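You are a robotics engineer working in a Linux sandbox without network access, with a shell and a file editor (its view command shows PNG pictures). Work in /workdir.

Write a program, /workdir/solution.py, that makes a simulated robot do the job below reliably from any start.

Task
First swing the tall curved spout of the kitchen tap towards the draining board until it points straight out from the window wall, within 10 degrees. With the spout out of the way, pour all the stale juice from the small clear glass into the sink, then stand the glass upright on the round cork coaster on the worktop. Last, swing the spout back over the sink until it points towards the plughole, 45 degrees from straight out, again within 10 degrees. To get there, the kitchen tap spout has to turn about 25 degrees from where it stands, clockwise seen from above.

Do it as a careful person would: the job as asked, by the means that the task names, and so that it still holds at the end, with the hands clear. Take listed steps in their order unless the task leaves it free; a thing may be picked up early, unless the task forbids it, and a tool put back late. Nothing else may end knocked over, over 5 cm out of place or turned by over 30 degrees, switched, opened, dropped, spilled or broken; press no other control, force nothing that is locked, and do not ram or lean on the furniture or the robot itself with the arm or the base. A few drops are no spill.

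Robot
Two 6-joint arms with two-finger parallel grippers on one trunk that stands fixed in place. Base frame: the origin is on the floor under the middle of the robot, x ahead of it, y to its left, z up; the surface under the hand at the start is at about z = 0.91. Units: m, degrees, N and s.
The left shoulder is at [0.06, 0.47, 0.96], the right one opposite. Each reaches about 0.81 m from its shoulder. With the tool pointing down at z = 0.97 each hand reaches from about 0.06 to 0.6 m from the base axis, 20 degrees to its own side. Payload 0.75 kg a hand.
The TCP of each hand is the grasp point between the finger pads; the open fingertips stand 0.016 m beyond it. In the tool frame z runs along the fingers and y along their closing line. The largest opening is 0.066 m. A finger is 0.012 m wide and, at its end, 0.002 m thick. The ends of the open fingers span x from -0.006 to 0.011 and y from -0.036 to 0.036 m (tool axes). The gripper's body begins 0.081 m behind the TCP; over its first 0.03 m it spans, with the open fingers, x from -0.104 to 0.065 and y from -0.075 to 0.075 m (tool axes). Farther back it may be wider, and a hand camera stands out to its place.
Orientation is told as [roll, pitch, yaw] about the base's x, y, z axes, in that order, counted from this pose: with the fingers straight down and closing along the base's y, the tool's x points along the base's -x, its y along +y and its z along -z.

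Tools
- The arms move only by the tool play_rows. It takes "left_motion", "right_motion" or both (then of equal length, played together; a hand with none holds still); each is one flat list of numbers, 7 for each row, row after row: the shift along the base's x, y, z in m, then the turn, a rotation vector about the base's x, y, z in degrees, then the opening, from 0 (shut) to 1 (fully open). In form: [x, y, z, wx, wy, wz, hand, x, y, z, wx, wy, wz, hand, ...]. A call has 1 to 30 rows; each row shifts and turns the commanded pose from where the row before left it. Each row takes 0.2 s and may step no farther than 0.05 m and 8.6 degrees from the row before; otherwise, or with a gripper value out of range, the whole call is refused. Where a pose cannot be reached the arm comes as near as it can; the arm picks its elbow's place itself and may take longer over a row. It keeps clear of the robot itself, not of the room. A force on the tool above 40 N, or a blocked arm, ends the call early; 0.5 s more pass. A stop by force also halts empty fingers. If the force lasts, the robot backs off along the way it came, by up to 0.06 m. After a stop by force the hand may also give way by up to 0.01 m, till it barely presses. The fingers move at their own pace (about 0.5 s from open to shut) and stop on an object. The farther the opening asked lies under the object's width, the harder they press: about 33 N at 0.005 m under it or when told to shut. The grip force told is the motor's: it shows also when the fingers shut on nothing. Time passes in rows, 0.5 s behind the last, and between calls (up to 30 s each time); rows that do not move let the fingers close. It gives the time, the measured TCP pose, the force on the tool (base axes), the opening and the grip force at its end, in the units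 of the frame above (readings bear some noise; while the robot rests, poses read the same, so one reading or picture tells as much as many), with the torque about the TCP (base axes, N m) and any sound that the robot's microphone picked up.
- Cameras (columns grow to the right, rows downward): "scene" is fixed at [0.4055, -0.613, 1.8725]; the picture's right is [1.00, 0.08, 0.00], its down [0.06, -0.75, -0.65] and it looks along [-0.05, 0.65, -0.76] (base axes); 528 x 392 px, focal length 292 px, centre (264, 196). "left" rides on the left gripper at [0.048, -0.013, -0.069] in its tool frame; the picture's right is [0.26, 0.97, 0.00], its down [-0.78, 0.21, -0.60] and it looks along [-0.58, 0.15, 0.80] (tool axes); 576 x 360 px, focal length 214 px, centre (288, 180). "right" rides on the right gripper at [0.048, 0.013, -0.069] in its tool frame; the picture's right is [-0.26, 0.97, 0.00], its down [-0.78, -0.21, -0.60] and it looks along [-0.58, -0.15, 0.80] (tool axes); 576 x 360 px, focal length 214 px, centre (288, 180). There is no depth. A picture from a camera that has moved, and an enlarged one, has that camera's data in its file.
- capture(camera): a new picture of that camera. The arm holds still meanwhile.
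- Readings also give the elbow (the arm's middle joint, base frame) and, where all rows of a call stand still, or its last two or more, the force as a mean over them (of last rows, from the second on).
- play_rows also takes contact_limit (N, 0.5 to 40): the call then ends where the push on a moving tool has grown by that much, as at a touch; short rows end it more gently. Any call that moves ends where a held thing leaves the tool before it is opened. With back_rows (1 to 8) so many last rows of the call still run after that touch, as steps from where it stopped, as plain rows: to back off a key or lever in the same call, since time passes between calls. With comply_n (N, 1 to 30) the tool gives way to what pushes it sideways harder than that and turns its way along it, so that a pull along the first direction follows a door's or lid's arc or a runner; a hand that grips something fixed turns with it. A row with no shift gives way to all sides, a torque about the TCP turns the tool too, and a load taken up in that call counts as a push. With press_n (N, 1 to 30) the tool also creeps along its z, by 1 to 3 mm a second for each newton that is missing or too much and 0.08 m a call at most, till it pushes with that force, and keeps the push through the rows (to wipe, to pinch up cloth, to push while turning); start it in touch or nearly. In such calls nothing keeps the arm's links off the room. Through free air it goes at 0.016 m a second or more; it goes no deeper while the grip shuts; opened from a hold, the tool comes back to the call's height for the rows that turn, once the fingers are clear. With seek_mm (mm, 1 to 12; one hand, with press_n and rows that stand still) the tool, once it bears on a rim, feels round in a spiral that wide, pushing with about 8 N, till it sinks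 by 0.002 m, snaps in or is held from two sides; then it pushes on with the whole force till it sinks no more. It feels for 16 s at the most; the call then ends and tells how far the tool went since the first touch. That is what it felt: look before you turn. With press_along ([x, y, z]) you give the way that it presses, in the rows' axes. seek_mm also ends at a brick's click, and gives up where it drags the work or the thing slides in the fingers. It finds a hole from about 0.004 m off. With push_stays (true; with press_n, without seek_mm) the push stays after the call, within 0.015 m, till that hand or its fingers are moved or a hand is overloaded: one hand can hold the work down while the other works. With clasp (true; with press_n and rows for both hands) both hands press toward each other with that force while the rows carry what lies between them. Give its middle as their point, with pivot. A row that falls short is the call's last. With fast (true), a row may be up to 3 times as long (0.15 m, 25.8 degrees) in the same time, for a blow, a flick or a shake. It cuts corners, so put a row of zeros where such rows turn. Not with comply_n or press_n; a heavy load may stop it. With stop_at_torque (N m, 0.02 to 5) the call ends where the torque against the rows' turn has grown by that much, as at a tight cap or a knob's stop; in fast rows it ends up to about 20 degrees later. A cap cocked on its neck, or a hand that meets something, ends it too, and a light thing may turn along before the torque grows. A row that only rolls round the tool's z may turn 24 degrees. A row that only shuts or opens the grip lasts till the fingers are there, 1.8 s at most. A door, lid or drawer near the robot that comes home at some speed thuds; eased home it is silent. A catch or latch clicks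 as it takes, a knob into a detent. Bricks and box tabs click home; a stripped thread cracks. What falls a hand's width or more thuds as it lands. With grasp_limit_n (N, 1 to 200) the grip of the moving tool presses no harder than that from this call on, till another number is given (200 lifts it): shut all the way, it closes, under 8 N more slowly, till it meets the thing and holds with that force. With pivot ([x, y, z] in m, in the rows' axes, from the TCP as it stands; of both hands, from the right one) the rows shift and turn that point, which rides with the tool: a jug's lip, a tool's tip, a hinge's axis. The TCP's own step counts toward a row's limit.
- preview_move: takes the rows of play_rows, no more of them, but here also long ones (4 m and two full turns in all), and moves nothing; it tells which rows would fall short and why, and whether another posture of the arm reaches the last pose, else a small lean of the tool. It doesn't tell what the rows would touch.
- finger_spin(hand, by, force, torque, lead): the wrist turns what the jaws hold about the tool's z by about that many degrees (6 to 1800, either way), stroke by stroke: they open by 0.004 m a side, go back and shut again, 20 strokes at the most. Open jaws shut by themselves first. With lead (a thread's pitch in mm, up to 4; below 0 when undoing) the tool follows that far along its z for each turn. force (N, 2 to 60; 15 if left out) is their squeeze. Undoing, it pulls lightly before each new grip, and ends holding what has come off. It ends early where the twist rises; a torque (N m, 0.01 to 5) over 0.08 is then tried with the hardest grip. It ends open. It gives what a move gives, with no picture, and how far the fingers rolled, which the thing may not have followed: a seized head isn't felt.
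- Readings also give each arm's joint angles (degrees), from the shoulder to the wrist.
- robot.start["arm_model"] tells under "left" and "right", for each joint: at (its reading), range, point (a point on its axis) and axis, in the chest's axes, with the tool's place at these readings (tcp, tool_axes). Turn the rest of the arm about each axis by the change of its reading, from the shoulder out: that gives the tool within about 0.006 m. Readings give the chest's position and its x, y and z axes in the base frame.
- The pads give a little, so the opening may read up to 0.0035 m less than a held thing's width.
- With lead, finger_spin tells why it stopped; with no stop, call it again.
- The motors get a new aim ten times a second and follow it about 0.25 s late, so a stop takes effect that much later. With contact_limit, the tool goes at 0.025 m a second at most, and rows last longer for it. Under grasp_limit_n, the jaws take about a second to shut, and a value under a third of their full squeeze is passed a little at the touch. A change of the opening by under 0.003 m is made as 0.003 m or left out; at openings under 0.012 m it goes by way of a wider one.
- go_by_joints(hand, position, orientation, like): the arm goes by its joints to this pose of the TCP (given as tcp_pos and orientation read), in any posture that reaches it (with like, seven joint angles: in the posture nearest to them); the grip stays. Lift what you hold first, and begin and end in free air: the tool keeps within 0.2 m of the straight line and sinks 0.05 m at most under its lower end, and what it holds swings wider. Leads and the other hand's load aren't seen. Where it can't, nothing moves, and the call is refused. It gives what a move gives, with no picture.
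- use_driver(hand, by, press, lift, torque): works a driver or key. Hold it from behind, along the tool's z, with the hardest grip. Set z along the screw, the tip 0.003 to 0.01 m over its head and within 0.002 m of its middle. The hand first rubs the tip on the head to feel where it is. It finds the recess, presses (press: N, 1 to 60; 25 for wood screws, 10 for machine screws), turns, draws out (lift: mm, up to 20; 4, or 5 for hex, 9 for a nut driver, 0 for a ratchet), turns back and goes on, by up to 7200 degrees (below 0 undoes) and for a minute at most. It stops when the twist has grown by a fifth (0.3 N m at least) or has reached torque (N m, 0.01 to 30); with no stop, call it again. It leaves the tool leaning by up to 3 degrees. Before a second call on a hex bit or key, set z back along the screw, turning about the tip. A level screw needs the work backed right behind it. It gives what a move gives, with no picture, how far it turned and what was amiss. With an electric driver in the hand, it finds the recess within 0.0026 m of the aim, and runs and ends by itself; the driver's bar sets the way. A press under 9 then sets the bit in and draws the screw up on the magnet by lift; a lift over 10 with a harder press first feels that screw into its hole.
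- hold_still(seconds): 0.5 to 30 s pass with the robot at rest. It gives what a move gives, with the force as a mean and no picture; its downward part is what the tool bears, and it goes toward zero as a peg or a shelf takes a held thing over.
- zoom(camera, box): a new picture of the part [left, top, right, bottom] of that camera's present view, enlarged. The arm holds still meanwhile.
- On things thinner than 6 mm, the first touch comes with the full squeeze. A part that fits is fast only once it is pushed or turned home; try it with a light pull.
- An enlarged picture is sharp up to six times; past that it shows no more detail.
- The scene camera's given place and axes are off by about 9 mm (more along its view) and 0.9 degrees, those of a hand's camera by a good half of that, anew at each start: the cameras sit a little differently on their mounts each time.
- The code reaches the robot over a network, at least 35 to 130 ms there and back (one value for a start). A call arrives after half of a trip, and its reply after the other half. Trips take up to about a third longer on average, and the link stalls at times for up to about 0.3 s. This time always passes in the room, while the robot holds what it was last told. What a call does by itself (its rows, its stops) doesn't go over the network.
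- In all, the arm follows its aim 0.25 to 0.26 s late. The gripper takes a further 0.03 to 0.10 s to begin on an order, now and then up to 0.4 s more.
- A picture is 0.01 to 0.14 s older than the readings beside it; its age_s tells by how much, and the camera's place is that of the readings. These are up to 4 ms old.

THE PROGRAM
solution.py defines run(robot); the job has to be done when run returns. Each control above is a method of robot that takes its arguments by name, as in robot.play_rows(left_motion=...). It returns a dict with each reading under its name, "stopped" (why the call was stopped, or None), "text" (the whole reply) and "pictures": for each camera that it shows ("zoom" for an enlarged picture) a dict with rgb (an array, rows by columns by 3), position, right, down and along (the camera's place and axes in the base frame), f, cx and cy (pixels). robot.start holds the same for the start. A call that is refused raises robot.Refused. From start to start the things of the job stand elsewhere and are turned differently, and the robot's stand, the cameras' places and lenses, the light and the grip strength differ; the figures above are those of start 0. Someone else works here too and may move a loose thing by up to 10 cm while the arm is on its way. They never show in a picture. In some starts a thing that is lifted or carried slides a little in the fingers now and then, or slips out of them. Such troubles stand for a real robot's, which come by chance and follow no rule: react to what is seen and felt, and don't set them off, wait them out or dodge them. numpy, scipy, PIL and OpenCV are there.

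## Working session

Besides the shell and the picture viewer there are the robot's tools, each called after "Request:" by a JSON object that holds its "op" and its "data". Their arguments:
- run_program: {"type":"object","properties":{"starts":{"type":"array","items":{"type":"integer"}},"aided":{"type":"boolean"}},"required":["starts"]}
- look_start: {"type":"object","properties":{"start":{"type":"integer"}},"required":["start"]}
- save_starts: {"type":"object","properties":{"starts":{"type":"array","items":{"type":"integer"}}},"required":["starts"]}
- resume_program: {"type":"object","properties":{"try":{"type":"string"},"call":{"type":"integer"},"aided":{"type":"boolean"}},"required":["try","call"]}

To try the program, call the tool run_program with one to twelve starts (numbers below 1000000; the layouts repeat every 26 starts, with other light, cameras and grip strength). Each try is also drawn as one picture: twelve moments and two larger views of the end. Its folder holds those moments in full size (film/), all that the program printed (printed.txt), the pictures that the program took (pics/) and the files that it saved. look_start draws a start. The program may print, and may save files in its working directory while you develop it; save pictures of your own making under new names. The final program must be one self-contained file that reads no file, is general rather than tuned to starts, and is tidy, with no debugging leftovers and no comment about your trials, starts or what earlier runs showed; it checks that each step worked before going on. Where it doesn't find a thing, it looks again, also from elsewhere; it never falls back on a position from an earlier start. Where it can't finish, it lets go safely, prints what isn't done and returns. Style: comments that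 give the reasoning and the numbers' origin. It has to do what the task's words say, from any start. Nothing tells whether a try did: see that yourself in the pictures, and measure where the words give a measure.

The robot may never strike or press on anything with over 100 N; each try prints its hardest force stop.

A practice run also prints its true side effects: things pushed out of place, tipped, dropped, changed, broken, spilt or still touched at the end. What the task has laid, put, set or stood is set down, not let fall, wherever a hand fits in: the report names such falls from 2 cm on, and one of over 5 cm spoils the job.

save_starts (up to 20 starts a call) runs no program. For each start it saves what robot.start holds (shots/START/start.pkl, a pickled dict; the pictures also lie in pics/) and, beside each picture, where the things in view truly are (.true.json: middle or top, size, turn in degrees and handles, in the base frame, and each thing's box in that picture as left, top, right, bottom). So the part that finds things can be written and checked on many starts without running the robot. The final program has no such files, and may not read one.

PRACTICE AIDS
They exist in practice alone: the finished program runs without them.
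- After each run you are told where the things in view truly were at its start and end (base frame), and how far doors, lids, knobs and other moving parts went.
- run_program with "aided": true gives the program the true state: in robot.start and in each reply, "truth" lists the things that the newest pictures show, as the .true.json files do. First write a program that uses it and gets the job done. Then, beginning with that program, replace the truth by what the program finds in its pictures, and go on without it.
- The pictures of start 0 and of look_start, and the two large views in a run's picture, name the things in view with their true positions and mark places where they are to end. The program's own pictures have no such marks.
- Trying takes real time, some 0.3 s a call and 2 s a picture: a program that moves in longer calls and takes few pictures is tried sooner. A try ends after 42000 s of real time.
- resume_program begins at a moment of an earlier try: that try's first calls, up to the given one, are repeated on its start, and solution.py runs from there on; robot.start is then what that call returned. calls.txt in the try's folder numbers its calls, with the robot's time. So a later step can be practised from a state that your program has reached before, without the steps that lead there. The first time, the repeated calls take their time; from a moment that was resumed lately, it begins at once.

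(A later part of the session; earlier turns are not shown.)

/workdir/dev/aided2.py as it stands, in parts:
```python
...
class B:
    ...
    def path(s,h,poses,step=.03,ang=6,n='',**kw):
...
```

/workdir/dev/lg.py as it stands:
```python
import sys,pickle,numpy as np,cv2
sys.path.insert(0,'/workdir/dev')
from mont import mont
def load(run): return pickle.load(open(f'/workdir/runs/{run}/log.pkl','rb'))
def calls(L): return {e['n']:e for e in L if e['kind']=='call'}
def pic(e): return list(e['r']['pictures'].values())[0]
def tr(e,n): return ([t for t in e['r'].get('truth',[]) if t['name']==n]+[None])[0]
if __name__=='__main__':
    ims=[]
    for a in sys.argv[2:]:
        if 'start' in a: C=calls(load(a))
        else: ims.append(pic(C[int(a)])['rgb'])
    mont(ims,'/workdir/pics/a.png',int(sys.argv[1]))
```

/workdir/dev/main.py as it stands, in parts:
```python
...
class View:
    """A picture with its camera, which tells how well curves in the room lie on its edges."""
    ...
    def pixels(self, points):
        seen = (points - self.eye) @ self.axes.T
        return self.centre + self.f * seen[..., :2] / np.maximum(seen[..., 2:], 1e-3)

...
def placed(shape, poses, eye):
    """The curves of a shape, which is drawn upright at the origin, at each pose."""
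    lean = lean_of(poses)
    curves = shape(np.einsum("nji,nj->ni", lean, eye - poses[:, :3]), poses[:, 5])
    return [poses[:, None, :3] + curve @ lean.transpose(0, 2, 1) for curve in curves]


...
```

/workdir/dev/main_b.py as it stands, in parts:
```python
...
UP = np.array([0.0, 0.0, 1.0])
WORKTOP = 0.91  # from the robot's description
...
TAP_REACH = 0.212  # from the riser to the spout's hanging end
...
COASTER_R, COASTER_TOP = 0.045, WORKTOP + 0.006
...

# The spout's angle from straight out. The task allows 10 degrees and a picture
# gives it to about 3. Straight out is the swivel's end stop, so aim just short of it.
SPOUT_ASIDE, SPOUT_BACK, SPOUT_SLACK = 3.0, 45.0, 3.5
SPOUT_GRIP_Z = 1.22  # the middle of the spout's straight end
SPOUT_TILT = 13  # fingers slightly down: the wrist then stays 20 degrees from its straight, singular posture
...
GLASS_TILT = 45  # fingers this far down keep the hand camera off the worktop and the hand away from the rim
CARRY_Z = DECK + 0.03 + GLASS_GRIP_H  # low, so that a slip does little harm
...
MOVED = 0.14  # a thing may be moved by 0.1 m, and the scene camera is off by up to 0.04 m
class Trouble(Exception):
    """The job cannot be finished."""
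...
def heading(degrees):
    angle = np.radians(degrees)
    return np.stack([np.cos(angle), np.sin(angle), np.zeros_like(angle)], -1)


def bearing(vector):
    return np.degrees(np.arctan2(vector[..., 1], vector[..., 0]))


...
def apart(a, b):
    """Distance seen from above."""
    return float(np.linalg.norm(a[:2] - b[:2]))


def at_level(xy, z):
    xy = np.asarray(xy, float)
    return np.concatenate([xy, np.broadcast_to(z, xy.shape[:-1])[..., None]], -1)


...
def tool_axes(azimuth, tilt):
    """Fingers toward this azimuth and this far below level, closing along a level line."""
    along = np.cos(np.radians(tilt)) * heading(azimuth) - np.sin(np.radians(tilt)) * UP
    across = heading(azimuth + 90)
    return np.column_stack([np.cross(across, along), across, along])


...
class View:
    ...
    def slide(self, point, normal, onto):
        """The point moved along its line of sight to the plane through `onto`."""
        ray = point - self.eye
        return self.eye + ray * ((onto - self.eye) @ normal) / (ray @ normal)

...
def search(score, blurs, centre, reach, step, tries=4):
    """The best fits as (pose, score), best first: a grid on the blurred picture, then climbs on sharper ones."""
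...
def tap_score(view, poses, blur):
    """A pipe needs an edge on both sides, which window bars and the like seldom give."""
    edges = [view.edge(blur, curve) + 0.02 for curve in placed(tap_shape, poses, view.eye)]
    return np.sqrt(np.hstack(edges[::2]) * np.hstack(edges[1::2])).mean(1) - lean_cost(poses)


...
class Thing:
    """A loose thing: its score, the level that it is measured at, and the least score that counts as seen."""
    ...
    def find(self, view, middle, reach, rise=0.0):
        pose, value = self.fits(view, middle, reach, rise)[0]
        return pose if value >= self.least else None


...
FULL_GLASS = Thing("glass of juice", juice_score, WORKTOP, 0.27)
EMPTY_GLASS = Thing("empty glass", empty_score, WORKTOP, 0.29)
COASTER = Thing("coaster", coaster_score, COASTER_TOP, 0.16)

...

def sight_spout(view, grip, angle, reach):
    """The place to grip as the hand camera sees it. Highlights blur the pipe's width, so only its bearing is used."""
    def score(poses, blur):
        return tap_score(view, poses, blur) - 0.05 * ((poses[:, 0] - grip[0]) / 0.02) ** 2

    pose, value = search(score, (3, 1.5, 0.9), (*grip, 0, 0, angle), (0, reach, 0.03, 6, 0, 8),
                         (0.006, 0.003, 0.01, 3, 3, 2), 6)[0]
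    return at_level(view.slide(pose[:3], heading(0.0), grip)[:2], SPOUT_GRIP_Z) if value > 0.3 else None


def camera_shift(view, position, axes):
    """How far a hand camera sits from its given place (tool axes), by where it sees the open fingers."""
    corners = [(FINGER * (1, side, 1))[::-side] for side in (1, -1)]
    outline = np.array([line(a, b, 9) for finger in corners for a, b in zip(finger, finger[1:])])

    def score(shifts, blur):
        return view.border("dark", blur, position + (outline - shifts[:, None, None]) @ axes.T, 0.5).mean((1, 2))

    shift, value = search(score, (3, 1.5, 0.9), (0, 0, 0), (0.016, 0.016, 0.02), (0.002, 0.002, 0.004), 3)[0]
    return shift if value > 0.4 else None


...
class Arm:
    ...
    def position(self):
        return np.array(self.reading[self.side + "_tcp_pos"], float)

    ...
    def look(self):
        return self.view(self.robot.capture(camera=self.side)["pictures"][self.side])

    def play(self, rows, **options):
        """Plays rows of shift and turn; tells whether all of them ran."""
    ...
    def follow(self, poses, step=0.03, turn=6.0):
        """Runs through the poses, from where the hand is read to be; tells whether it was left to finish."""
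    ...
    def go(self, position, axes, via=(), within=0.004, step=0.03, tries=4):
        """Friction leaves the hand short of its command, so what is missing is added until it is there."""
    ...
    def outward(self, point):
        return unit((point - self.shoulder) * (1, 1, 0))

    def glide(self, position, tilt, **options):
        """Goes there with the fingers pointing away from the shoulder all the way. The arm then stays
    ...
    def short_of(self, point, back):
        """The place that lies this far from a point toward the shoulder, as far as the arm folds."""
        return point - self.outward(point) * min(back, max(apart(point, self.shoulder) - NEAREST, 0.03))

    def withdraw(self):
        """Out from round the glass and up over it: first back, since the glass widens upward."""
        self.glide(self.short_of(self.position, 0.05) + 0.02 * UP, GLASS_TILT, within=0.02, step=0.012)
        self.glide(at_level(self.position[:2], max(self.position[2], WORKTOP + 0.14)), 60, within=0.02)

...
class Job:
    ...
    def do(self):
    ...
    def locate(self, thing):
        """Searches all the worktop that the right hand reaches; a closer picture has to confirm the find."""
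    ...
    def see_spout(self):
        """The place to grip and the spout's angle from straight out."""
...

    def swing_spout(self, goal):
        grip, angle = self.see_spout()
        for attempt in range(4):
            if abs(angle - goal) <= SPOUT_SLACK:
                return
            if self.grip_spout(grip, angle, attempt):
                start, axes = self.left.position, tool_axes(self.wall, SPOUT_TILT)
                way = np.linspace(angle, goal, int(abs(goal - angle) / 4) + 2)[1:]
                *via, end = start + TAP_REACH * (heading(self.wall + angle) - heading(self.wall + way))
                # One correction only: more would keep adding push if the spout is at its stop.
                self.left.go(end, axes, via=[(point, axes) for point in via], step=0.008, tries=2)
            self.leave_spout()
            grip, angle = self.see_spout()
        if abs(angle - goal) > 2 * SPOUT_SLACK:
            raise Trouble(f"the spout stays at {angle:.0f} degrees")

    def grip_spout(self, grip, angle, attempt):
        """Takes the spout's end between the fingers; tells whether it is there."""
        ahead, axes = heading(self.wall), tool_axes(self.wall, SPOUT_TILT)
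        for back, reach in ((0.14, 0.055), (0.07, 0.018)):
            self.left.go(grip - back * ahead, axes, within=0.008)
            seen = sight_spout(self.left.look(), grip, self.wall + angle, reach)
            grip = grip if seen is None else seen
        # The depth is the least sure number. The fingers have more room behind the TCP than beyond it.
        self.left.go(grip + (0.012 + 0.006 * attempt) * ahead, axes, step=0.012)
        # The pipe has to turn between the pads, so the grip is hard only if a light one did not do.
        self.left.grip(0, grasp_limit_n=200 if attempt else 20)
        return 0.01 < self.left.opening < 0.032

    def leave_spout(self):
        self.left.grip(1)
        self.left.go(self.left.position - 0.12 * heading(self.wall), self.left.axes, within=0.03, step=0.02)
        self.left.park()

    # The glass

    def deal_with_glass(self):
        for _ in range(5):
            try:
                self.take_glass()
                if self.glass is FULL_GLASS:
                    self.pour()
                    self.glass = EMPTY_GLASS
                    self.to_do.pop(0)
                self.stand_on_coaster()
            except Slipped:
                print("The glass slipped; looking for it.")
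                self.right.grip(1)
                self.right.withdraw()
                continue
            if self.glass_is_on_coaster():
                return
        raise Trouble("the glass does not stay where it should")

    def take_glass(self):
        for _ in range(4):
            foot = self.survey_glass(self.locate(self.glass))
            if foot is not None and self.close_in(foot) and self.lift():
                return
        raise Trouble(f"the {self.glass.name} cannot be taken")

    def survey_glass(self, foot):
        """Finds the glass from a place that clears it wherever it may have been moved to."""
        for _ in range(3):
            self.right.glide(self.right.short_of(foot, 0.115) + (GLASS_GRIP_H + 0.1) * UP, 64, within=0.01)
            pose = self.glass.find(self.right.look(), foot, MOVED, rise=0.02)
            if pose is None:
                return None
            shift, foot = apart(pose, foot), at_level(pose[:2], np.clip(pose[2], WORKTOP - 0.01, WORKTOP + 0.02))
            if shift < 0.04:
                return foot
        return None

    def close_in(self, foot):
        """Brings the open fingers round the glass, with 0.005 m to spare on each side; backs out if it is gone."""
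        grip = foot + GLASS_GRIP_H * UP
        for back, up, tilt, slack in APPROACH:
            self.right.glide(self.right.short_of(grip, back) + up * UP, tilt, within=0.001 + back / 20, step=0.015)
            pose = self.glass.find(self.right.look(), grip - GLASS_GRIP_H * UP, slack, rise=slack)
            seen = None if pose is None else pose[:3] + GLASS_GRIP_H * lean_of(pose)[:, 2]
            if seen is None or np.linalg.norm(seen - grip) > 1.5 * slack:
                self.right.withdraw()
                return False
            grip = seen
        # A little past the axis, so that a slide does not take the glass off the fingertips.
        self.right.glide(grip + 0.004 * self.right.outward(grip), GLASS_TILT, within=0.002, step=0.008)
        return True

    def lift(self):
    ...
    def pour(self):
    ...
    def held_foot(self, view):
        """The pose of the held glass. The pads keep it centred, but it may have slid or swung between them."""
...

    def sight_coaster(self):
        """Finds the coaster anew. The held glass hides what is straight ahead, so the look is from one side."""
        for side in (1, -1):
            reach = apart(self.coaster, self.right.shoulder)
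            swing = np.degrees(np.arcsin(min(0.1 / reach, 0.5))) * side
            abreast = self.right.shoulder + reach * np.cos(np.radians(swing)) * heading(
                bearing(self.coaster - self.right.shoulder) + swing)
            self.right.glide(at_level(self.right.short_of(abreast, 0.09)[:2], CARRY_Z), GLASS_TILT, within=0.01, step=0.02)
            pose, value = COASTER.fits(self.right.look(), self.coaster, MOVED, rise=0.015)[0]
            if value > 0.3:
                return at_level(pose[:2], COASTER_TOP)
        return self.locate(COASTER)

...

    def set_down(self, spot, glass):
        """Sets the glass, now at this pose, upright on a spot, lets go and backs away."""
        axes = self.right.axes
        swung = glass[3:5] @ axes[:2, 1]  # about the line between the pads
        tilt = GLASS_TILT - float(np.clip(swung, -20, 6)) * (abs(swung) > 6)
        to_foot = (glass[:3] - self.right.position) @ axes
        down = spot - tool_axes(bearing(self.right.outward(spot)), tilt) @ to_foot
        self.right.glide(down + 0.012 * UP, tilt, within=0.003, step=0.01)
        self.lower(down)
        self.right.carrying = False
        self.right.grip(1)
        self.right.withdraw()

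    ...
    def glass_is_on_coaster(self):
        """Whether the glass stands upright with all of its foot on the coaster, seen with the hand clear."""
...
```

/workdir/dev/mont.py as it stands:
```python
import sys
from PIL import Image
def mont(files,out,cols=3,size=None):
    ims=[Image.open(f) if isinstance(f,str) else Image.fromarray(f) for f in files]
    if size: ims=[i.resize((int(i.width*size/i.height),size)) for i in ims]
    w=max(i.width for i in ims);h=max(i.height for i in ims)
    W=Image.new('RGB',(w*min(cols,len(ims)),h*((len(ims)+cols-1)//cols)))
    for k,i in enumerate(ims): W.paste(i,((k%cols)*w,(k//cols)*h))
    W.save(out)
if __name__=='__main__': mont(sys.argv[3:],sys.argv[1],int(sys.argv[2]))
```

View /workdir/pics/a.png

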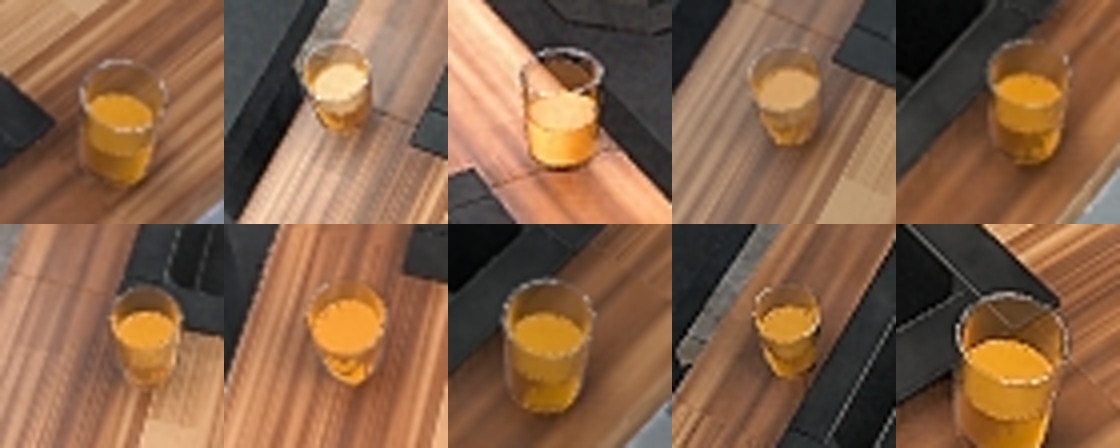

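```bash
cd /workdir && rm dev/main_b.py && python - <<'E'
s=open('dev/main.py').read()
def rep(old,new,cnt=1):
    global s
    assert s.count(old)==cnt,(old,s.count(old))
    s=s.replace(old,new)
def between(a,b,new):
    global s
    i=s.index(a); j=s.index(b,i); s=s[:i]+new+s[j:]

between("# The spout's angle from straight out. The task","SPOUT_GRIP_Z =",'''# The spout's angle from straight out. The task allows 10 degrees and a picture gives it to about 3.
SPOUT_ASIDE, SPOUT_BACK, SPOUT_SLACK = 0.0, 45.0, 6.0
SPOUT_LEAST = 3.0  # straight out is the swivel's end stop, so the hand aims no farther than this
''')
between("def sight_spout","def camera_shift",'''def sight_spout(view, grip, angle, deep, wide):
    """A point on the hand camera's line of sight to the spout's end, which is this far at most from `grip`."""
    def score(poses, blur):
        return tap_score(view, poses, blur) - 0.03 * ((poses[:, 0] - grip[0]) / (deep + 0.015)) ** 2

    pose, value = search(score, (3, 1.5, 0.9), (*grip, 0, 0, angle), (deep, wide, 0.03, 6, 0, 6),
                         (0.012, 0.003, 0.01, 3, 3, 3), 6)[0]
    return at_level(pose[:2], SPOUT_GRIP_Z) if value > 0.3 else None


def crossing(eyes, points):
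    """Where two lines of sight cross, seen from above."""
    ways = [(point - eye)[:2] for eye, point in zip(eyes, points)]
    shares = np.linalg.lstsq(np.column_stack([ways[0], -ways[1]]), (eyes[1] - eyes[0])[:2], rcond=None)[0]
    return at_level(eyes[0][:2] + shares[0] * ways[0], points[0][2])


''')
between("    def swing_spout","    def leave_spout",'''    def swing_spout(self, goal):
        grip, angle = self.see_spout()
        for attempt in range(4):
            if abs(angle - goal) <= SPOUT_SLACK:
                return
            if self.grip_spout(self.range_spout(grip, angle), angle, attempt):
                self.turn_spout(max(angle, 0), max(goal, SPOUT_LEAST))
            self.leave_spout()
            grip, angle = self.see_spout()
        if abs(angle - goal) > SPOUT_SLACK + 2:
            raise Trouble(f"the spout stays at {angle:.0f} degrees")

    def range_spout(self, grip, angle):
        """The place to grip, from two looks of the hand camera. Highlights blur
        the pipe's width, so a single picture tells its bearing but not its distance."""
        eyes, points = [], []
        for side in (0.05, -0.05):
            self.left.go(grip - 0.13 * heading(self.wall) + side * heading(self.wall + 90),
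                         tool_axes(self.wall, SPOUT_TILT), within=0.015)
            view = self.left.look()
            eyes.append(view.eye)
            points.append(sight_spout(view, grip, self.wall + angle, 0.024, 0.06))
        if any(point is None for point in points):
            return grip
        seen = crossing(eyes, points)
        return seen if apart(seen, grip) < 0.07 else grip

    def grip_spout(self, grip, angle, attempt):
        """Takes the spout's end between the fingers; tells whether it is there."""
        ahead, axes = heading(self.wall), tool_axes(self.wall, SPOUT_TILT)
        self.left.go(grip - 0.07 * ahead, axes, within=0.008)
        view = self.left.look()
        seen = sight_spout(view, grip, self.wall + angle, 0.0, 0.03)
        if seen is not None:
            grip = at_level(view.slide(seen, ahead, grip)[:2], SPOUT_GRIP_Z)
        # The fingers have more room behind the TCP than beyond it; if they shut on nothing, they go deeper.
        for depth in (0.008, 0.03):
            self.left.go(grip + depth * ahead, axes, step=0.012)
            # The pipe has to turn between the pads, so the grip is hard only if a light one did not do.
            self.left.grip(0, grasp_limit_n=200 if attempt else 20)
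            if 0.008 < self.left.opening < 0.032:  # the pipe reads thinner the deeper it lies in the jaws
                return True
            self.left.grip(1)
        return False

    def turn_spout(self, angle, goal):
        """Leads the gripped end along its circle round the riser."""
        start, axes = self.left.position, tool_axes(self.wall, SPOUT_TILT)
        angles = np.linspace(angle, goal, int(abs(goal - angle) / 4) + 2)[1:]
        way = start + TAP_REACH * (heading(self.wall + angle) - heading(self.wall + angles))
        if self.left.follow([(point, axes) for point in way], step=0.008):
            # The hand trails. That is made up once and along the circle only, so as not to strain the tap.
            along = heading(self.wall + goal + 90)
            self.left.play([np.r_[along * np.clip((way[-1] - self.left.position) @ along, -0.016, 0.016) / 2, 0, 0, 0]] * 2)

''')
between("    def deal_with_glass","    def survey_glass",'''    def deal_with_glass(self):
        place = None
        for _ in range(5):
            try:
                self.take_glass(place)
                if self.glass is FULL_GLASS:
                    self.pour()
                    self.glass = EMPTY_GLASS
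                    self.to_do.pop(0)
                self.stand_on_coaster()
                place = at_level(self.coaster[:2], WORKTOP)
                if self.glass_is_on_coaster():
                    return
            except Slipped:
                print("The glass slipped; looking for it.")
                place = at_level(self.right.position[:2], WORKTOP)
                self.right.grip(1)
                self.right.withdraw()
        raise Trouble("the glass does not stay where it should")

    def take_glass(self, place):
        """Takes the glass; it is looked for first at the place given, if any."""
        for _ in range(5):
            place = self.survey_glass(self.locate(self.glass) if place is None else place)
            if place is not None and self.close_in(place) and self.lift():
                return
        raise Trouble(f"the {self.glass.name} cannot be taken")

''')
rep('''        # A little past the axis, so that a slide does not take the glass off the fingertips.
        self.right.glide(grip + 0.004 * self.right.outward(grip), GLASS_TILT, within=0.002, step=0.008)
''','''        self.right.glide(grip, GLASS_TILT, within=0.002, step=0.008)
''')
between("    def sight_coaster","    def set_down",'''    def sight_coaster(self, aside, back, reach):
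        """The coaster, if it is within `reach` of its last place. The held
        glass hides what is straight ahead, so the look is from one side."""
        distance = apart(self.coaster, self.right.shoulder)
        swing = np.degrees(np.arcsin(np.clip(aside / distance, -0.5, 0.5)))
        abreast = self.right.shoulder + distance * np.cos(np.radians(swing)) * heading(
            bearing(self.coaster - self.right.shoulder) + swing)
        self.right.glide(at_level(self.right.short_of(abreast, back)[:2], CARRY_Z), GLASS_TILT, within=0.008, step=0.02)
        view = self.right.look()
        pose = COASTER.find(view, self.coaster, reach, rise=0.015)
        if pose is None or abs(pose[2] - COASTER_TOP) > 0.03:
            return None
        self.coaster = at_level(pose[:2], COASTER_TOP)
        return pose[:3], view

    def stand_on_coaster(self):
        """A look from afar finds the coaster if it was moved; one from close by leaves little way to go blind."""
        for side in (1, -1, 1, -1):
            if not self.sight_coaster(0.1 * side, 0.09, MOVED):
                self.coaster = self.locate(COASTER)
                continue
            seen = self.sight_coaster(0.055 * side, 0.04, 0.03)
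            if seen:
                spot, view = seen
                self.set_down(spot, self.held_foot(view))
                return
        raise Trouble("the coaster does not show beside the glass")

''')
rep('''COASTER = Thing("coaster", coaster_score, COASTER_TOP, 0.16)''','''COASTER = Thing("coaster", coaster_score, COASTER_TOP, 0.25)''')
rep('''        self.right.glide(down + 0.012 * UP, tilt, within=0.003, step=0.01)
''','''        self.right.glide(at_level(down[:2], max(CARRY_Z, down[2] + 0.02)), tilt, within=0.008, step=0.015)
        self.right.glide(down + 0.012 * UP, tilt, within=0.003, step=0.01)
''')
open('dev/main.py','w').write(s)
E
cat dev/main.py dev/wrap.py > solution.py; python -c "import ast;ast.parse(open('/workdir/solution.py').read())"
```

```text
(no output)
```

Request:
{"op": "run_program", "data": {"starts": [0,1,2,5], "aided": true}}

```text
start 0: the program ran to its end; ended at 131 s after 84 calls; force stops 1, the hardest at 43 N; side effects: none; picture: runs/008_start0/film.png
truly, at the start (base frame, m): kitchen tap spout middle [0.696, 0.309, 1.279], turned to 25.0 degrees (shut 0.0, open 60.0); small glass middle [0.359, -0.223, 0.948], turned 163.0 degrees; kitchen sink top [0.56, 0.098, 0.748], turned -90.0 degrees; coaster middle [0.503, -0.347, 0.913], turned -178.0 degrees; cutlery top drawer middle [0.476, -0.458, 0.779], slid to 0.0 (shut 0.0, open 0.42); dish cloth middle [0.667, 0.489, 0.932], its own corners [[0.576, 0.519, 0.918], [0.657, 0.452, 0.918], [0.791, 0.464, 0.918], [0.705, 0.522, 0.957]], 28% lying open
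truly, at the end (base frame, m): kitchen tap spout middle [0.714, 0.284, 1.279], turned to 46.7 degrees (shut 0.0, open 60.0); small glass middle [0.509, -0.347, 0.954], turned 138.0 degrees; kitchen sink top [0.56, 0.098, 0.748], turned -90.0 degrees; coaster middle [0.503, -0.347, 0.913], turned -178.0 degrees; cutlery top drawer middle [0.476, -0.458, 0.779], slid to 0.0 (shut 0.0, open 0.42); dish cloth middle [0.667, 0.489, 0.932], its own corners [[0.576, 0.519, 0.918], [0.657, 0.452, 0.918], [0.791, 0.464, 0.918], [0.705, 0.522, 0.957]], 28% lying open
truly, parts that move: kitchen tap spout turns from 0 (shut) to 60 (open) degrees: 25 at the start, 2 to 46.7 on the way, 46.7 at the end; cutlery top drawer slides from 0 (shut) to 420 (open) mm: 0 at the start, 0 to 0 on the way, 0 at the end; kitchen tap lever turns from 0 (shut) to 40 (open) degrees: 0 at the start, 0 to 0 on the way, 0 at the end
Done: the juice is poured out, the glass is on the coaster and the spout is back over the sink.

start 1: the program ran to its end; ended at 128 s after 81 calls; force stops 0; side effects: none; picture: runs/008_start1/film.png
truly, at the start (base frame, m): kitchen tap spout middle [0.696, 0.309, 1.279], turned to 25.0 degrees (shut 0.0, open 60.0); small glass middle [0.32, -0.176, 0.948], turned 51.0 degrees; kitchen sink top [0.56, 0.098, 0.748], turned -90.0 degrees; coaster middle [0.368, -0.433, 0.913], turned -86.0 degrees; cutlery top drawer middle [0.476, -0.458, 0.779], slid to 0.0 (shut 0.0, open 0.42); dish cloth middle [0.667, 0.489, 0.932], its own corners [[0.576, 0.519, 0.918], [0.657, 0.452, 0.918], [0.791, 0.464, 0.918], [0.705, 0.522, 0.957]], 28% lying open
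truly, at the end (base frame, m): kitchen tap spout middle [0.714, 0.284, 1.279], turned to 46.6 degrees (shut 0.0, open 60.0); small glass middle [0.372, -0.43, 0.954], turned 10.0 degrees; kitchen sink top [0.56, 0.098, 0.748], turned -90.0 degrees; coaster middle [0.368, -0.433, 0.913], turned -85.0 degrees; cutlery top drawer middle [0.476, -0.458, 0.779], slid to 0.0 (shut 0.0, open 0.42); dish cloth middle [0.667, 0.489, 0.932], its own corners [[0.576, 0.519, 0.918], [0.657, 0.452, 0.918], [0.791, 0.464, 0.918], [0.705, 0.522, 0.957]], 28% lying open
truly, parts that move: kitchen tap spout turns from 0 (shut) to 60 (open) degrees: 25 at the start, 3.2 to 46.6 on the way, 46.6 at the end; cutlery top drawer slides from 0 (shut) to 420 (open) mm: 0 at the start, 0 to 0 on the way, 0 at the end; kitchen tap lever turns from 0 (shut) to 40 (open) degrees: 0 at the start, 0 to 0 on the way, 0 at the end; cutlery second drawer slides from 0 (shut) to 420 (open) mm: 0 at the start, 0 to 0 on the way, 0 at the end
Done: the juice is poured out, the glass is on the coaster and the spout is back over the sink.

start 2: the program ran to its end; ended at 119 s after 76 calls; force stops 2, the hardest at 43 N; side effects: none; picture: runs/008_start2/film.png
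truly, at the start (base frame, m): kitchen tap spout middle [0.696, 0.309, 1.279], turned to 25.0 degrees (shut 0.0, open 60.0); small glass middle [0.314, -0.067, 0.948], turned -162.0 degrees; kitchen sink top [0.56, 0.098, 0.748], turned -90.0 degrees; coaster middle [0.365, -0.334, 0.913], turned 59.0 degrees; cutlery top drawer middle [0.476, -0.458, 0.779], slid to 0.0 (shut 0.0, open 0.42); dish cloth middle [0.667, 0.489, 0.932], its own corners [[0.576, 0.519, 0.918], [0.657, 0.452, 0.918], [0.791, 0.464, 0.918], [0.705, 0.522, 0.957]], 28% lying open
truly, at the end (base frame, m): kitchen tap spout middle [0.688, 0.341, 1.279], turned to 2.9 degrees (shut 0.0, open 60.0); small glass middle [0.361, -0.333, 0.954], turned 175.0 degrees; kitchen sink top [0.56, 0.098, 0.748], turned -90.0 degrees; coaster middle [0.365, -0.334, 0.913], turned 59.0 degrees; cutlery top drawer middle [0.476, -0.458, 0.779], slid to 0.0 (shut 0.0, open 0.42)
truly, parts that move: kitchen tap spout turns from 0 (shut) to 60 (open) degrees: 25 at the start, 2.9 to 25 on the way, 2.9 at the end; cutlery top drawer slides from 0 (shut) to 420 (open) mm: 0 at the start, 0 to 0 on the way, 0 at the end; kitchen tap lever turns from 0 (shut) to 40 (open) degrees: 0 at the start, 0 to 0 on the way, 0 at the end
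Stopped: the left arm is held up (stopped in row 2 (left hand): the force on the tool passed its limit at 41 N (the readings are from after the stop); the commanded pose is now the measured one). Not done: swing the spout back.

start 5: the program ran to its end; ended at 122 s after 75 calls; force stops 2, the hardest at 40 N; side effects: none; picture: runs/008_start5/film.png
truly, at the start (base frame, m): kitchen tap spout middle [0.696, 0.309, 1.279], turned to 25.0 degrees (shut 0.0, open 60.0); small glass middle [0.295, -0.153, 0.948], turned -19.0 degrees; kitchen sink top [0.56, 0.098, 0.748], turned -90.0 degrees; coaster middle [0.414, -0.381, 0.913], turned 52.0 degrees; cutlery top drawer middle [0.476, -0.458, 0.779], slid to 0.0 (shut 0.0, open 0.42); dish cloth middle [0.667, 0.489, 0.932], its own corners [[0.576, 0.519, 0.918], [0.657, 0.452, 0.918], [0.791, 0.464, 0.918], [0.705, 0.522, 0.957]], 28% lying open
truly, at the end (base frame, m): kitchen tap spout middle [0.688, 0.336, 1.279], turned to 6.0 degrees (shut 0.0, open 60.0); small glass middle [0.414, -0.381, 0.954], turned -59.0 degrees; kitchen sink top [0.56, 0.098, 0.748], turned -90.0 degrees; coaster middle [0.414, -0.381, 0.913], turned 52.0 degrees; cutlery top drawer middle [0.476, -0.458, 0.779], slid to 0.0 (shut 0.0, open 0.42); dish cloth middle [0.667, 0.489, 0.932], its own corners [[0.576, 0.519, 0.918], [0.657, 0.452, 0.918], [0.791, 0.464, 0.918], [0.705, 0.522, 0.957]], 28% lying open
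truly, parts that move: kitchen tap spout turns from 0 (shut) to 60 (open) degrees: 25 at the start, 4.8 to 25.1 on the way, 6 at the end; cutlery top drawer slides from 0 (shut) to 420 (open) mm: 0 at the start, 0 to 0 on the way, 0 at the end; kitchen tap lever turns from 0 (shut) to 40 (open) degrees: 0 at the start, 0 to 0 on the way, 0 at the end
Stopped: the left arm is held up (stopped in row 2 (left hand): the force on the tool passed its limit at 40 N (the readings are from after the stop); the commanded pose is now the measured one). Not done: swing the spout back.
```

```bash
cd /workdir && for s in 2 5 0; do echo "== $s"; grep -E "spout|stopped" runs/008_start$s/log.txt | sed 's/swing_spout\///; s/(the readings.*//' | cut -c1-190; done
```

```text
== 2
4 zoom scene see_spout/enlarged S25.0
     fit see_spout/find_spout [0.7785, 0.3293, 1.2166, 24.6] 0.77 (0.61) 0.5s
5 t5.1 range_spout l n13 d[155, -179, 62] at[454, 293, 1222] F[0, 2, 5] o66.0 g0 q[-17, 107, -70, 44]  
6 capture left range_spout/look S25.0
     fit range_spout/look/view/camera_shift [0.0059, -0.0008, -0.0003] 0.37 (0.29) 0.0s
     fit range_spout/sight_spout [0.592, 0.26, 1.2404, 3.6, 1.9, 27.1] 0.58 (0.44) 1.6s
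7 t8.2 range_spout l n4 d[2, -102, -2] at[456, 191, 1212] F[-7, 11, -7] o66.0 g0 q[-3, 94, -75, 55]  
8 capture left range_spout/look S25.0
     fit range_spout/look/view/camera_shift [0.0063, -0.0002, 0.0005] 0.36 (0.28) 0.0s
     fit range_spout/sight_spout [0.6034, 0.2668, 1.2554, 3.1, 0.75, 25.4] 0.54 (0.53) 1.6s
9 t11.5 grip_spout l n4 d[62, 69, 8] at[522, 253, 1208] F[5, -7, -2] o66.0 g0 q[-2, 94, -70, 41]  
10 t12.3 grip_spout l n1 d[-5, 8, 12] at[518, 260, 1222] F[10, -11, 4] o66.0 g0 q[-4, 94, -70, 41]  
11 capture left grip_spout/look S25.0
     fit grip_spout/look/view/camera_shift [0.0061, -0.0014, 0.0011] 0.46 (0.00) 0.0s
     fit grip_spout/sight_spout [0.6038, 0.2575, 1.2594, 3.8, 0.6375, 27.0] 0.54 (0.49) 1.0s
12 t15.3 grip_spout l n7 d[77, -3, -2] at[588, 262, 1229] F[-14, 7, -8] o66.0 g0 q[7, 79, -62, 36]  
13 t16.3 grip_spout l n2 d[7, -6, -9] at[596, 256, 1220] F[-13, 9, -6] o66.0 g0 q[8, 78, -63, 35]  
14 t19.1 grip_spout/grip l n3 d[0, 0, 0] at[596, 256, 1221] F[-10, 4, 0] o20.0 g18 q[8, 78, -63, 35]  
15 t22.1 turn_spout l n12 d[-19, 76, 0] at[582, 325, 1218] F[11, -10, 7] o19.1 g17 q[0, 90, -58, 27]  
16 t23.1 turn_spout l n2 d[0, 7, 0] at[582, 332, 1217] F[10, -11, 7] o19.1 g17 q[-1, 90, -56, 27]  
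17 t24.7 leave_spout/grip l n3 d[0, 0, 0] at[582, 338, 1215] F[10, -6, 4] o66.0 g0 q[-1, 90, -57, 27]  
18 t26.5 leave_spout l n6 d[-120, 0, 0] at[463, 337, 1218] F[12, -5, 6] o66.0 g0 q[-21, 110, -65, 36]  
19 t29.6 leave_spout/park l n13 d[-162, 133, -60] at[294, 473, 1167] F[-9, -1, -12] o66.0 g0 q[-21, 90, 0, 110]  
20 zoom scene see_spout/enlarged S3.0
     fit see_spout/find_spout [0.7768, 0.3328, 1.2181, 3.2] 0.77 (0.55) 0.5s
65 zoom scene see_spout/enlarged S3.0
     fit see_spout/find_spout [0.7768, 0.3328, 1.2181, 3.3] 0.76 (0.56) 0.5s
66 t102.7 range_spout l n13 d[141, -103, 53] at[434, 373, 1222] F[0, 0, 7] o66.0 g0 q[-29, 116, -59, 33]  
67 capture left range_spout/look S3.0
     fit range_spout/sight_spout [0.594, 0.3371, 1.2295, 5.6, -0.825, -1.2] 0.57 (0.54) 1.7s
68 t105.9 range_spout l n4 d[1, -103, -2] at[436, 271, 1213] F[-6, 9, -6] o66.0 g0 q[-17, 108, -73, 49]  
69 capture left range_spout/look S3.0
     fit range_spout/sight_spout [0.5943, 0.3234, 1.2455, 3.0, -0.375, 10.1] 0.54 (0.54) 1.7s
70 t109.4 grip_spout l n5 d[126, 63, 7] at[562, 331, 1219] F[-12, 4, -4] o66.0 g0 q[-4, 94, -60, 28]  
71 capture left grip_spout/look S3.0
     fit grip_spout/sight_spout [0.6381, 0.3403, 1.2353, 6.6, -3.3, 6.7] 0.55 (0.49) 1.0s
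72 t112.7 grip_spout l n7 d[77, 8, 1] at[628, 321, 1219] F[7, -9, 8] o66.0 g0 q[8, 79, -49, 26] stopped in row 7 (left hand): the force on the tool passed its limit at 43 N 
73 t114.0 grip_spout l n2 d[12, 18, 1] at[628, 321, 1219] F[0, -2, 1] o66.0 g0 q[8, 79, -48, 26] stopped in row 2 (left hand): the force on the tool passed its limit at 41 N 
== 5
4 zoom scene see_spout/enlarged S25.0
     fit see_spout/find_spout [0.773, 0.3792, 1.2254, 22.4] 0.74 (0.57) 0.6s
5 t5.4 range_spout l n13 d[147, -121, 62] at[446, 353, 1221] F[1, 1, 6] o66.0 g0 q[-25, 114, -64, 35]  
6 capture left range_spout/look S25.0
     fit range_spout/look/view/camera_shift [0.002, 0.0, 0.0049] 0.51 (0.00) 0.0s
     fit range_spout/sight_spout [0.6008, 0.2461, 1.2429, -4.1, -3.0, 28.2] 0.54 (0.52) 1.8s
7 t8.8 range_spout l n4 d[0, -104, -1] at[448, 248, 1214] F[-6, 10, -6] o66.0 g0 q[-12, 104, -73, 50]  
8 capture left range_spout/look S25.0
     fit range_spout/sight_spout [0.6093, 0.2612, 1.25, -5.1, 0.4875, 25.8] 0.58 (0.51) 1.6s
9 t11.6 grip_spout l n2 d[55, 10, 6] at[501, 254, 1219] F[-10, 6, -7] o66.0 g0 q[-6, 96, -71, 43]  
10 capture left grip_spout/look S25.0
     fit grip_spout/sight_spout [0.5755, 0.2521, 1.214, -5.4, -0.6, 24.9] 0.60 (0.53) 0.9s
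11 t14.7 grip_spout l n7 d[80, -2, 1] at[582, 253, 1219] F[-14, 7, -6] o66.0 g0 q[6, 81, -63, 36]  
12 t17.7 grip_spout/grip l n3 d[0, 0, 0] at[583, 253, 1219] F[-8, 5, -1] o20.9 g19 q[6, 81, -64, 36]  
13 t20.3 turn_spout l n10 d[-16, 70, 0] at[569, 314, 1220] F[6, -10, 6] o20.5 g19 q[-2, 92, -61, 28]  
14 t21.4 turn_spout l n2 d[0, 10, 0] at[568, 324, 1220] F[6, -10, 7] o20.4 g18 q[-3, 93, -60, 27]  
15 t23.0 leave_spout/grip l n3 d[0, 0, 0] at[569, 331, 1218] F[5, -5, 3] o65.4 g0 q[-3, 93, -60, 27]  
16 t25.0 leave_spout l n7 d[-120, 0, 0] at[454, 331, 1218] F[10, -5, 5] o65.4 g0 q[-22, 111, -67, 37]  
17 t28.2 leave_spout/park l n13 d[-153, 139, -59] at[292, 472, 1165] F[-8, -2, -10] o65.4 g0 q[-21, 91, 0, 109]  
18 zoom scene see_spout/enlarged S4.8
     fit see_spout/find_spout [0.7703, 0.3668, 1.2344, 3.1] 0.74 (0.59) 0.5s
64 zoom scene see_spout/enlarged S4.8
     fit see_spout/find_spout [0.7706, 0.3678, 1.2339, 3.1] 0.72 (0.57) 0.5s
65 t104.6 range_spout l n13 d[137, -65, 55] at[430, 408, 1222] F[-1, 0, 5] o65.4 g0 q[-33, 118, -48, 26]  
66 capture left range_spout/look S4.8
     fit range_spout/sight_spout [0.5555, 0.351, 1.1955, -3.1, -3.3, -1.0875] 0.48 (0.47) 1.7s
67 t107.8 range_spout l n4 d[-1, -102, -2] at[428, 308, 1216] F[-5, 8, -6] o65.4 g0 q[-23, 112, -69, 44]  
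68 capture left range_spout/look S4.8
     fit range_spout/sight_spout [0.5717, 0.3293, 1.2456, -6.2, 0.9375, 5.8] 0.62 (0.61) 1.7s
69 t111.5 grip_spout l n5 d[122, 29, 4] at[550, 334, 1218] F[-11, 4, -4] o65.4 g0 q[-7, 97, -61, 27]  
70 capture left grip_spout/look S4.8
     fit grip_spout/sight_spout [0.619, 0.3218, 1.2637, -5.2, -1.35, -0.15] 0.49 (0.47) 0.9s
71 t114.8 grip_spout l n7 d[79, -12, 2] at[618, 305, 1217] F[8, -8, 8] o65.4 g0 q[7, 80, -53, 26] stopped in row 7 (left hand): the force on the tool passed its limit at 40 N 
72 t116.2 grip_spout l n2 d[10, 17, 3] at[618, 306, 1216] F[1, -2, 2] o65.4 g0 q[7, 80, -51, 27] stopped in row 2 (left hand): the force on the tool passed its limit at 40 N 
== 0
4 zoom scene see_spout/enlarged S25.0
     fit see_spout/find_spout [0.8077, 0.3562, 1.2152, 23.3] 0.74 (0.73) 0.5s
5 t5.2 range_spout l n13 d[184, -145, 62] at[484, 327, 1222] F[0, 0, 6] o66.0 g0 q[-17, 107, -66, 33]  
6 capture left range_spout/look S25.0
     fit range_spout/look/view/camera_shift [-0.0021, -0.0041, 0.003] 0.49 (0.00) 0.0s
     fit range_spout/sight_spout [0.5914, 0.2535, 1.2295, -2.9, -2.2, 25.2] 0.51 (0.48) 1.7s
7 t8.5 range_spout l n4 d[-2, -103, -2] at[481, 222, 1212] F[-7, 10, -5] o66.0 g0 q[-5, 96, -73, 47]  
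8 capture left range_spout/look S25.0
     fit range_spout/sight_spout [0.6437, 0.2706, 1.2475, -4.6, 1.8, 16.2] 0.59 (0.53) 1.6s
9 t11.3 grip_spout l n2 d[35, 34, 8] at[515, 254, 1221] F[-11, 8, -6] o66.0 g0 q[-4, 94, -69, 40]  
10 capture left grip_spout/look S25.0
     fit grip_spout/sight_spout [0.5957, 0.2625, 1.2258, -2.4, -2.1, 24.3] 0.57 (0.52) 0.9s
11 t14.4 grip_spout l n7 d[80, 7, -1] at[596, 262, 1218] F[-14, 6, -6] o66.0 g0 q[8, 80, -61, 34]  
12 t17.4 grip_spout/grip l n3 d[0, 0, 0] at[597, 262, 1220] F[-11, 6, 0] o16.9 g18 q[8, 79, -60, 34]  
13 t20.4 turn_spout l n12 d[-17, 76, 0] at[583, 329, 1220] F[8, -10, 7] o16.9 g18 q[-1, 90, -56, 25]  
14 t21.4 turn_spout l n2 d[0, 9, 0] at[582, 340, 1220] F[9, -10, 7] o16.6 g18 q[-2, 91, -54, 24]  
15 t23.4 leave_spout/grip l n3 d[0, 0, 0] at[582, 340, 1220] F[-2, -1, -1] o65.8 g0 q[-2, 91, -54, 24]  
16 t25.4 leave_spout l n7 d[-120, 2, 0] at[466, 347, 1217] F[13, -4, 6] o65.8 g0 q[-22, 112, -62, 31]  
17 t28.6 leave_spout/park l n13 d[-166, 122, -58] at[294, 471, 1168] F[-8, -1, -11] o65.8 g0 q[-21, 90, 0, 110]  
18 zoom scene see_spout/enlarged S2.0
     fit see_spout/find_spout [0.8047, 0.3493, 1.2185, 0.7875] 0.75 (0.55) 0.5s
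67 zoom scene see_spout/enlarged S2.0
     fit see_spout/find_spout [0.8039, 0.3479, 1.2198, 1.4625] 0.75 (0.59) 0.5s
68 t102.2 range_spout l n13 d[169, -76, 52] at[461, 400, 1221] F[-1, 1, 6] o65.8 g0 q[-27, 114, -47, 24]  
69 capture left range_spout/look S2.0
     fit range_spout/sight_spout [0.5996, 0.3519, 1.216, -3.3, 0.6, -3.5] 0.50 (0.48) 1.6s
70 t105.4 range_spout l n4 d[0, -105, -1] at[463, 292, 1213] F[-7, 9, -6] o65.8 g0 q[-17, 108, -70, 40]  
71 capture left range_spout/look S2.0
     fit range_spout/sight_spout [0.611, 0.3502, 1.2208, -1.3875, -6.3, 2.3] 0.56 (0.56) 1.6s
72 t108.6 grip_spout l n4 d[78, 59, 7] at[540, 348, 1218] F[-12, 3, -7] o65.8 g0 q[-10, 100, -59, 25]  
73 capture left grip_spout/look S2.0
     fit grip_spout/sight_spout [0.6134, 0.3365, 1.2469, -5.7, -2.1, 1.35] 0.46 (0.39) 1.0s
74 t111.7 grip_spout l n7 d[79, -12, 2] at[616, 331, 1220] F[-34, 7, -14] o65.8 g0 q[5, 82, -49, 24]  
75 t112.5 grip_spout l n1 d[2, 5, 0] at[617, 330, 1220] F[-31, 0, -6] o65.8 g0 q[5, 82, -49, 24]  
76 t113.3 grip_spout l n1 d[2, 6, 0] at[618, 331, 1221] F[-30, -5, -2] o65.8 g0 q[5, 82, -51, 24]  
77 t114.6 grip_spout l n1 d[1, 6, -1] at[616, 328, 1221] F[2, -5, 5] o65.8 g0 q[5, 82, -50, 24] stopped in row 1 (left hand): the force on the tool passed its limit at 43 N 
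78 t117.8 grip_spout/grip l n3 d[0, 0, 0] at[616, 329, 1221] F[-6, 1, 0] o9.4 g19 q[5, 82, -49, 24]  
79 t122.8 turn_spout l n22 d[60, -142, 0] at[680, 200, 1221] F[-21, 18, -7] o9.1 g20 q[34, 38, -49, 44]  
80 t123.8 turn_spout l n2 d[5, -5, 0] at[684, 195, 1222] F[-22, 19, -8] o9.1 g20 q[37, 33, -47, 46]  
81 t125.4 leave_spout/grip l n3 d[0, 0, 0] at[680, 185, 1222] F[4, -4, 5] o66.0 g0 q[37, 32, -47, 46]  
82 t127.4 leave_spout l n7 d[-120, 2, 0] at[567, 183, 1207] F[16, -12, 5] o66.0 g0 q[13, 74, -67, 45]  
83 t130.8 leave_spout/park l n14 d[-267, 287, -49] at[296, 473, 1179] F[12, -2, 9] o66.0 g0 q[-19, 87, 0, 112]  
84 zoom scene see_spout/enlarged S46.7
     fit see_spout/find_spout [0.8094, 0.361, 1.2148, 45.7] 0.66 (0.56) 0.4s
```

```bash
cd /workdir && cat > dev/ov.py <<'E'
import sys; sys.path.insert(0,'/workdir/dev')
from main import *
import lg,data
from mont import mont
def overlay(run,n):
    L=lg.load(run); i=[k for k,e in enumerate(L) if e['kind']=='call' and e['n']==n][0]
    p=lg.pic(L[i]); cam=L[i]['kw']['camera']; shift=0.0
    if cam!='scene':
        sh=None
        for k,e in enumerate(L[:i+2]):
            if e['kind']=='fit' and e['who'].endswith('camera_shift') and (('spout' in e['who'])==(cam=='left')) and e['fits'][0][1]>0.4 and sh is None: sh=e['fits'][0][0]
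        st=[e for e in L[:i] if e['kind']=='call' and cam+'_tcp_pos' in e['r']][-1]
        pos,ax=data.pose(st['r'],cam)
        if sh is not None: shift=ax@sh
    v=View(p,shift); im=np.ascontiguousarray(p['rgb']).copy()
    for e in L[i+1:]:
        if e['kind']!='fit': break
        w=e['who']; pose=e['fits'][0][0]
        if 'sight_spout' in w: shape=tap_shape
        elif len(pose)==6 and 'coaster' in w: shape=coaster_shape
        elif len(pose)==6: shape=juice_shape
        else: continue
        for c in placed(shape,pose[None],v.eye):
            for u in v.pixels(c[0]): cv2.circle(im,tuple(int(round(x)) for x in u),1,(255,0,0),-1)
    return im,v
if __name__=='__main__':
    ims=[]
    for a in sys.argv[2:]:
        if 'start' in a: run=a
        else: ims.append(overlay(run,int(a))[0])
    mont(ims,'/workdir/pics/a.png',int(sys.argv[1]))
E
python dev/ov.py 3 008_start2 67 69 71 008_start5 66 68 70 008_start0 69 71 73
```

```text
(no output)
```

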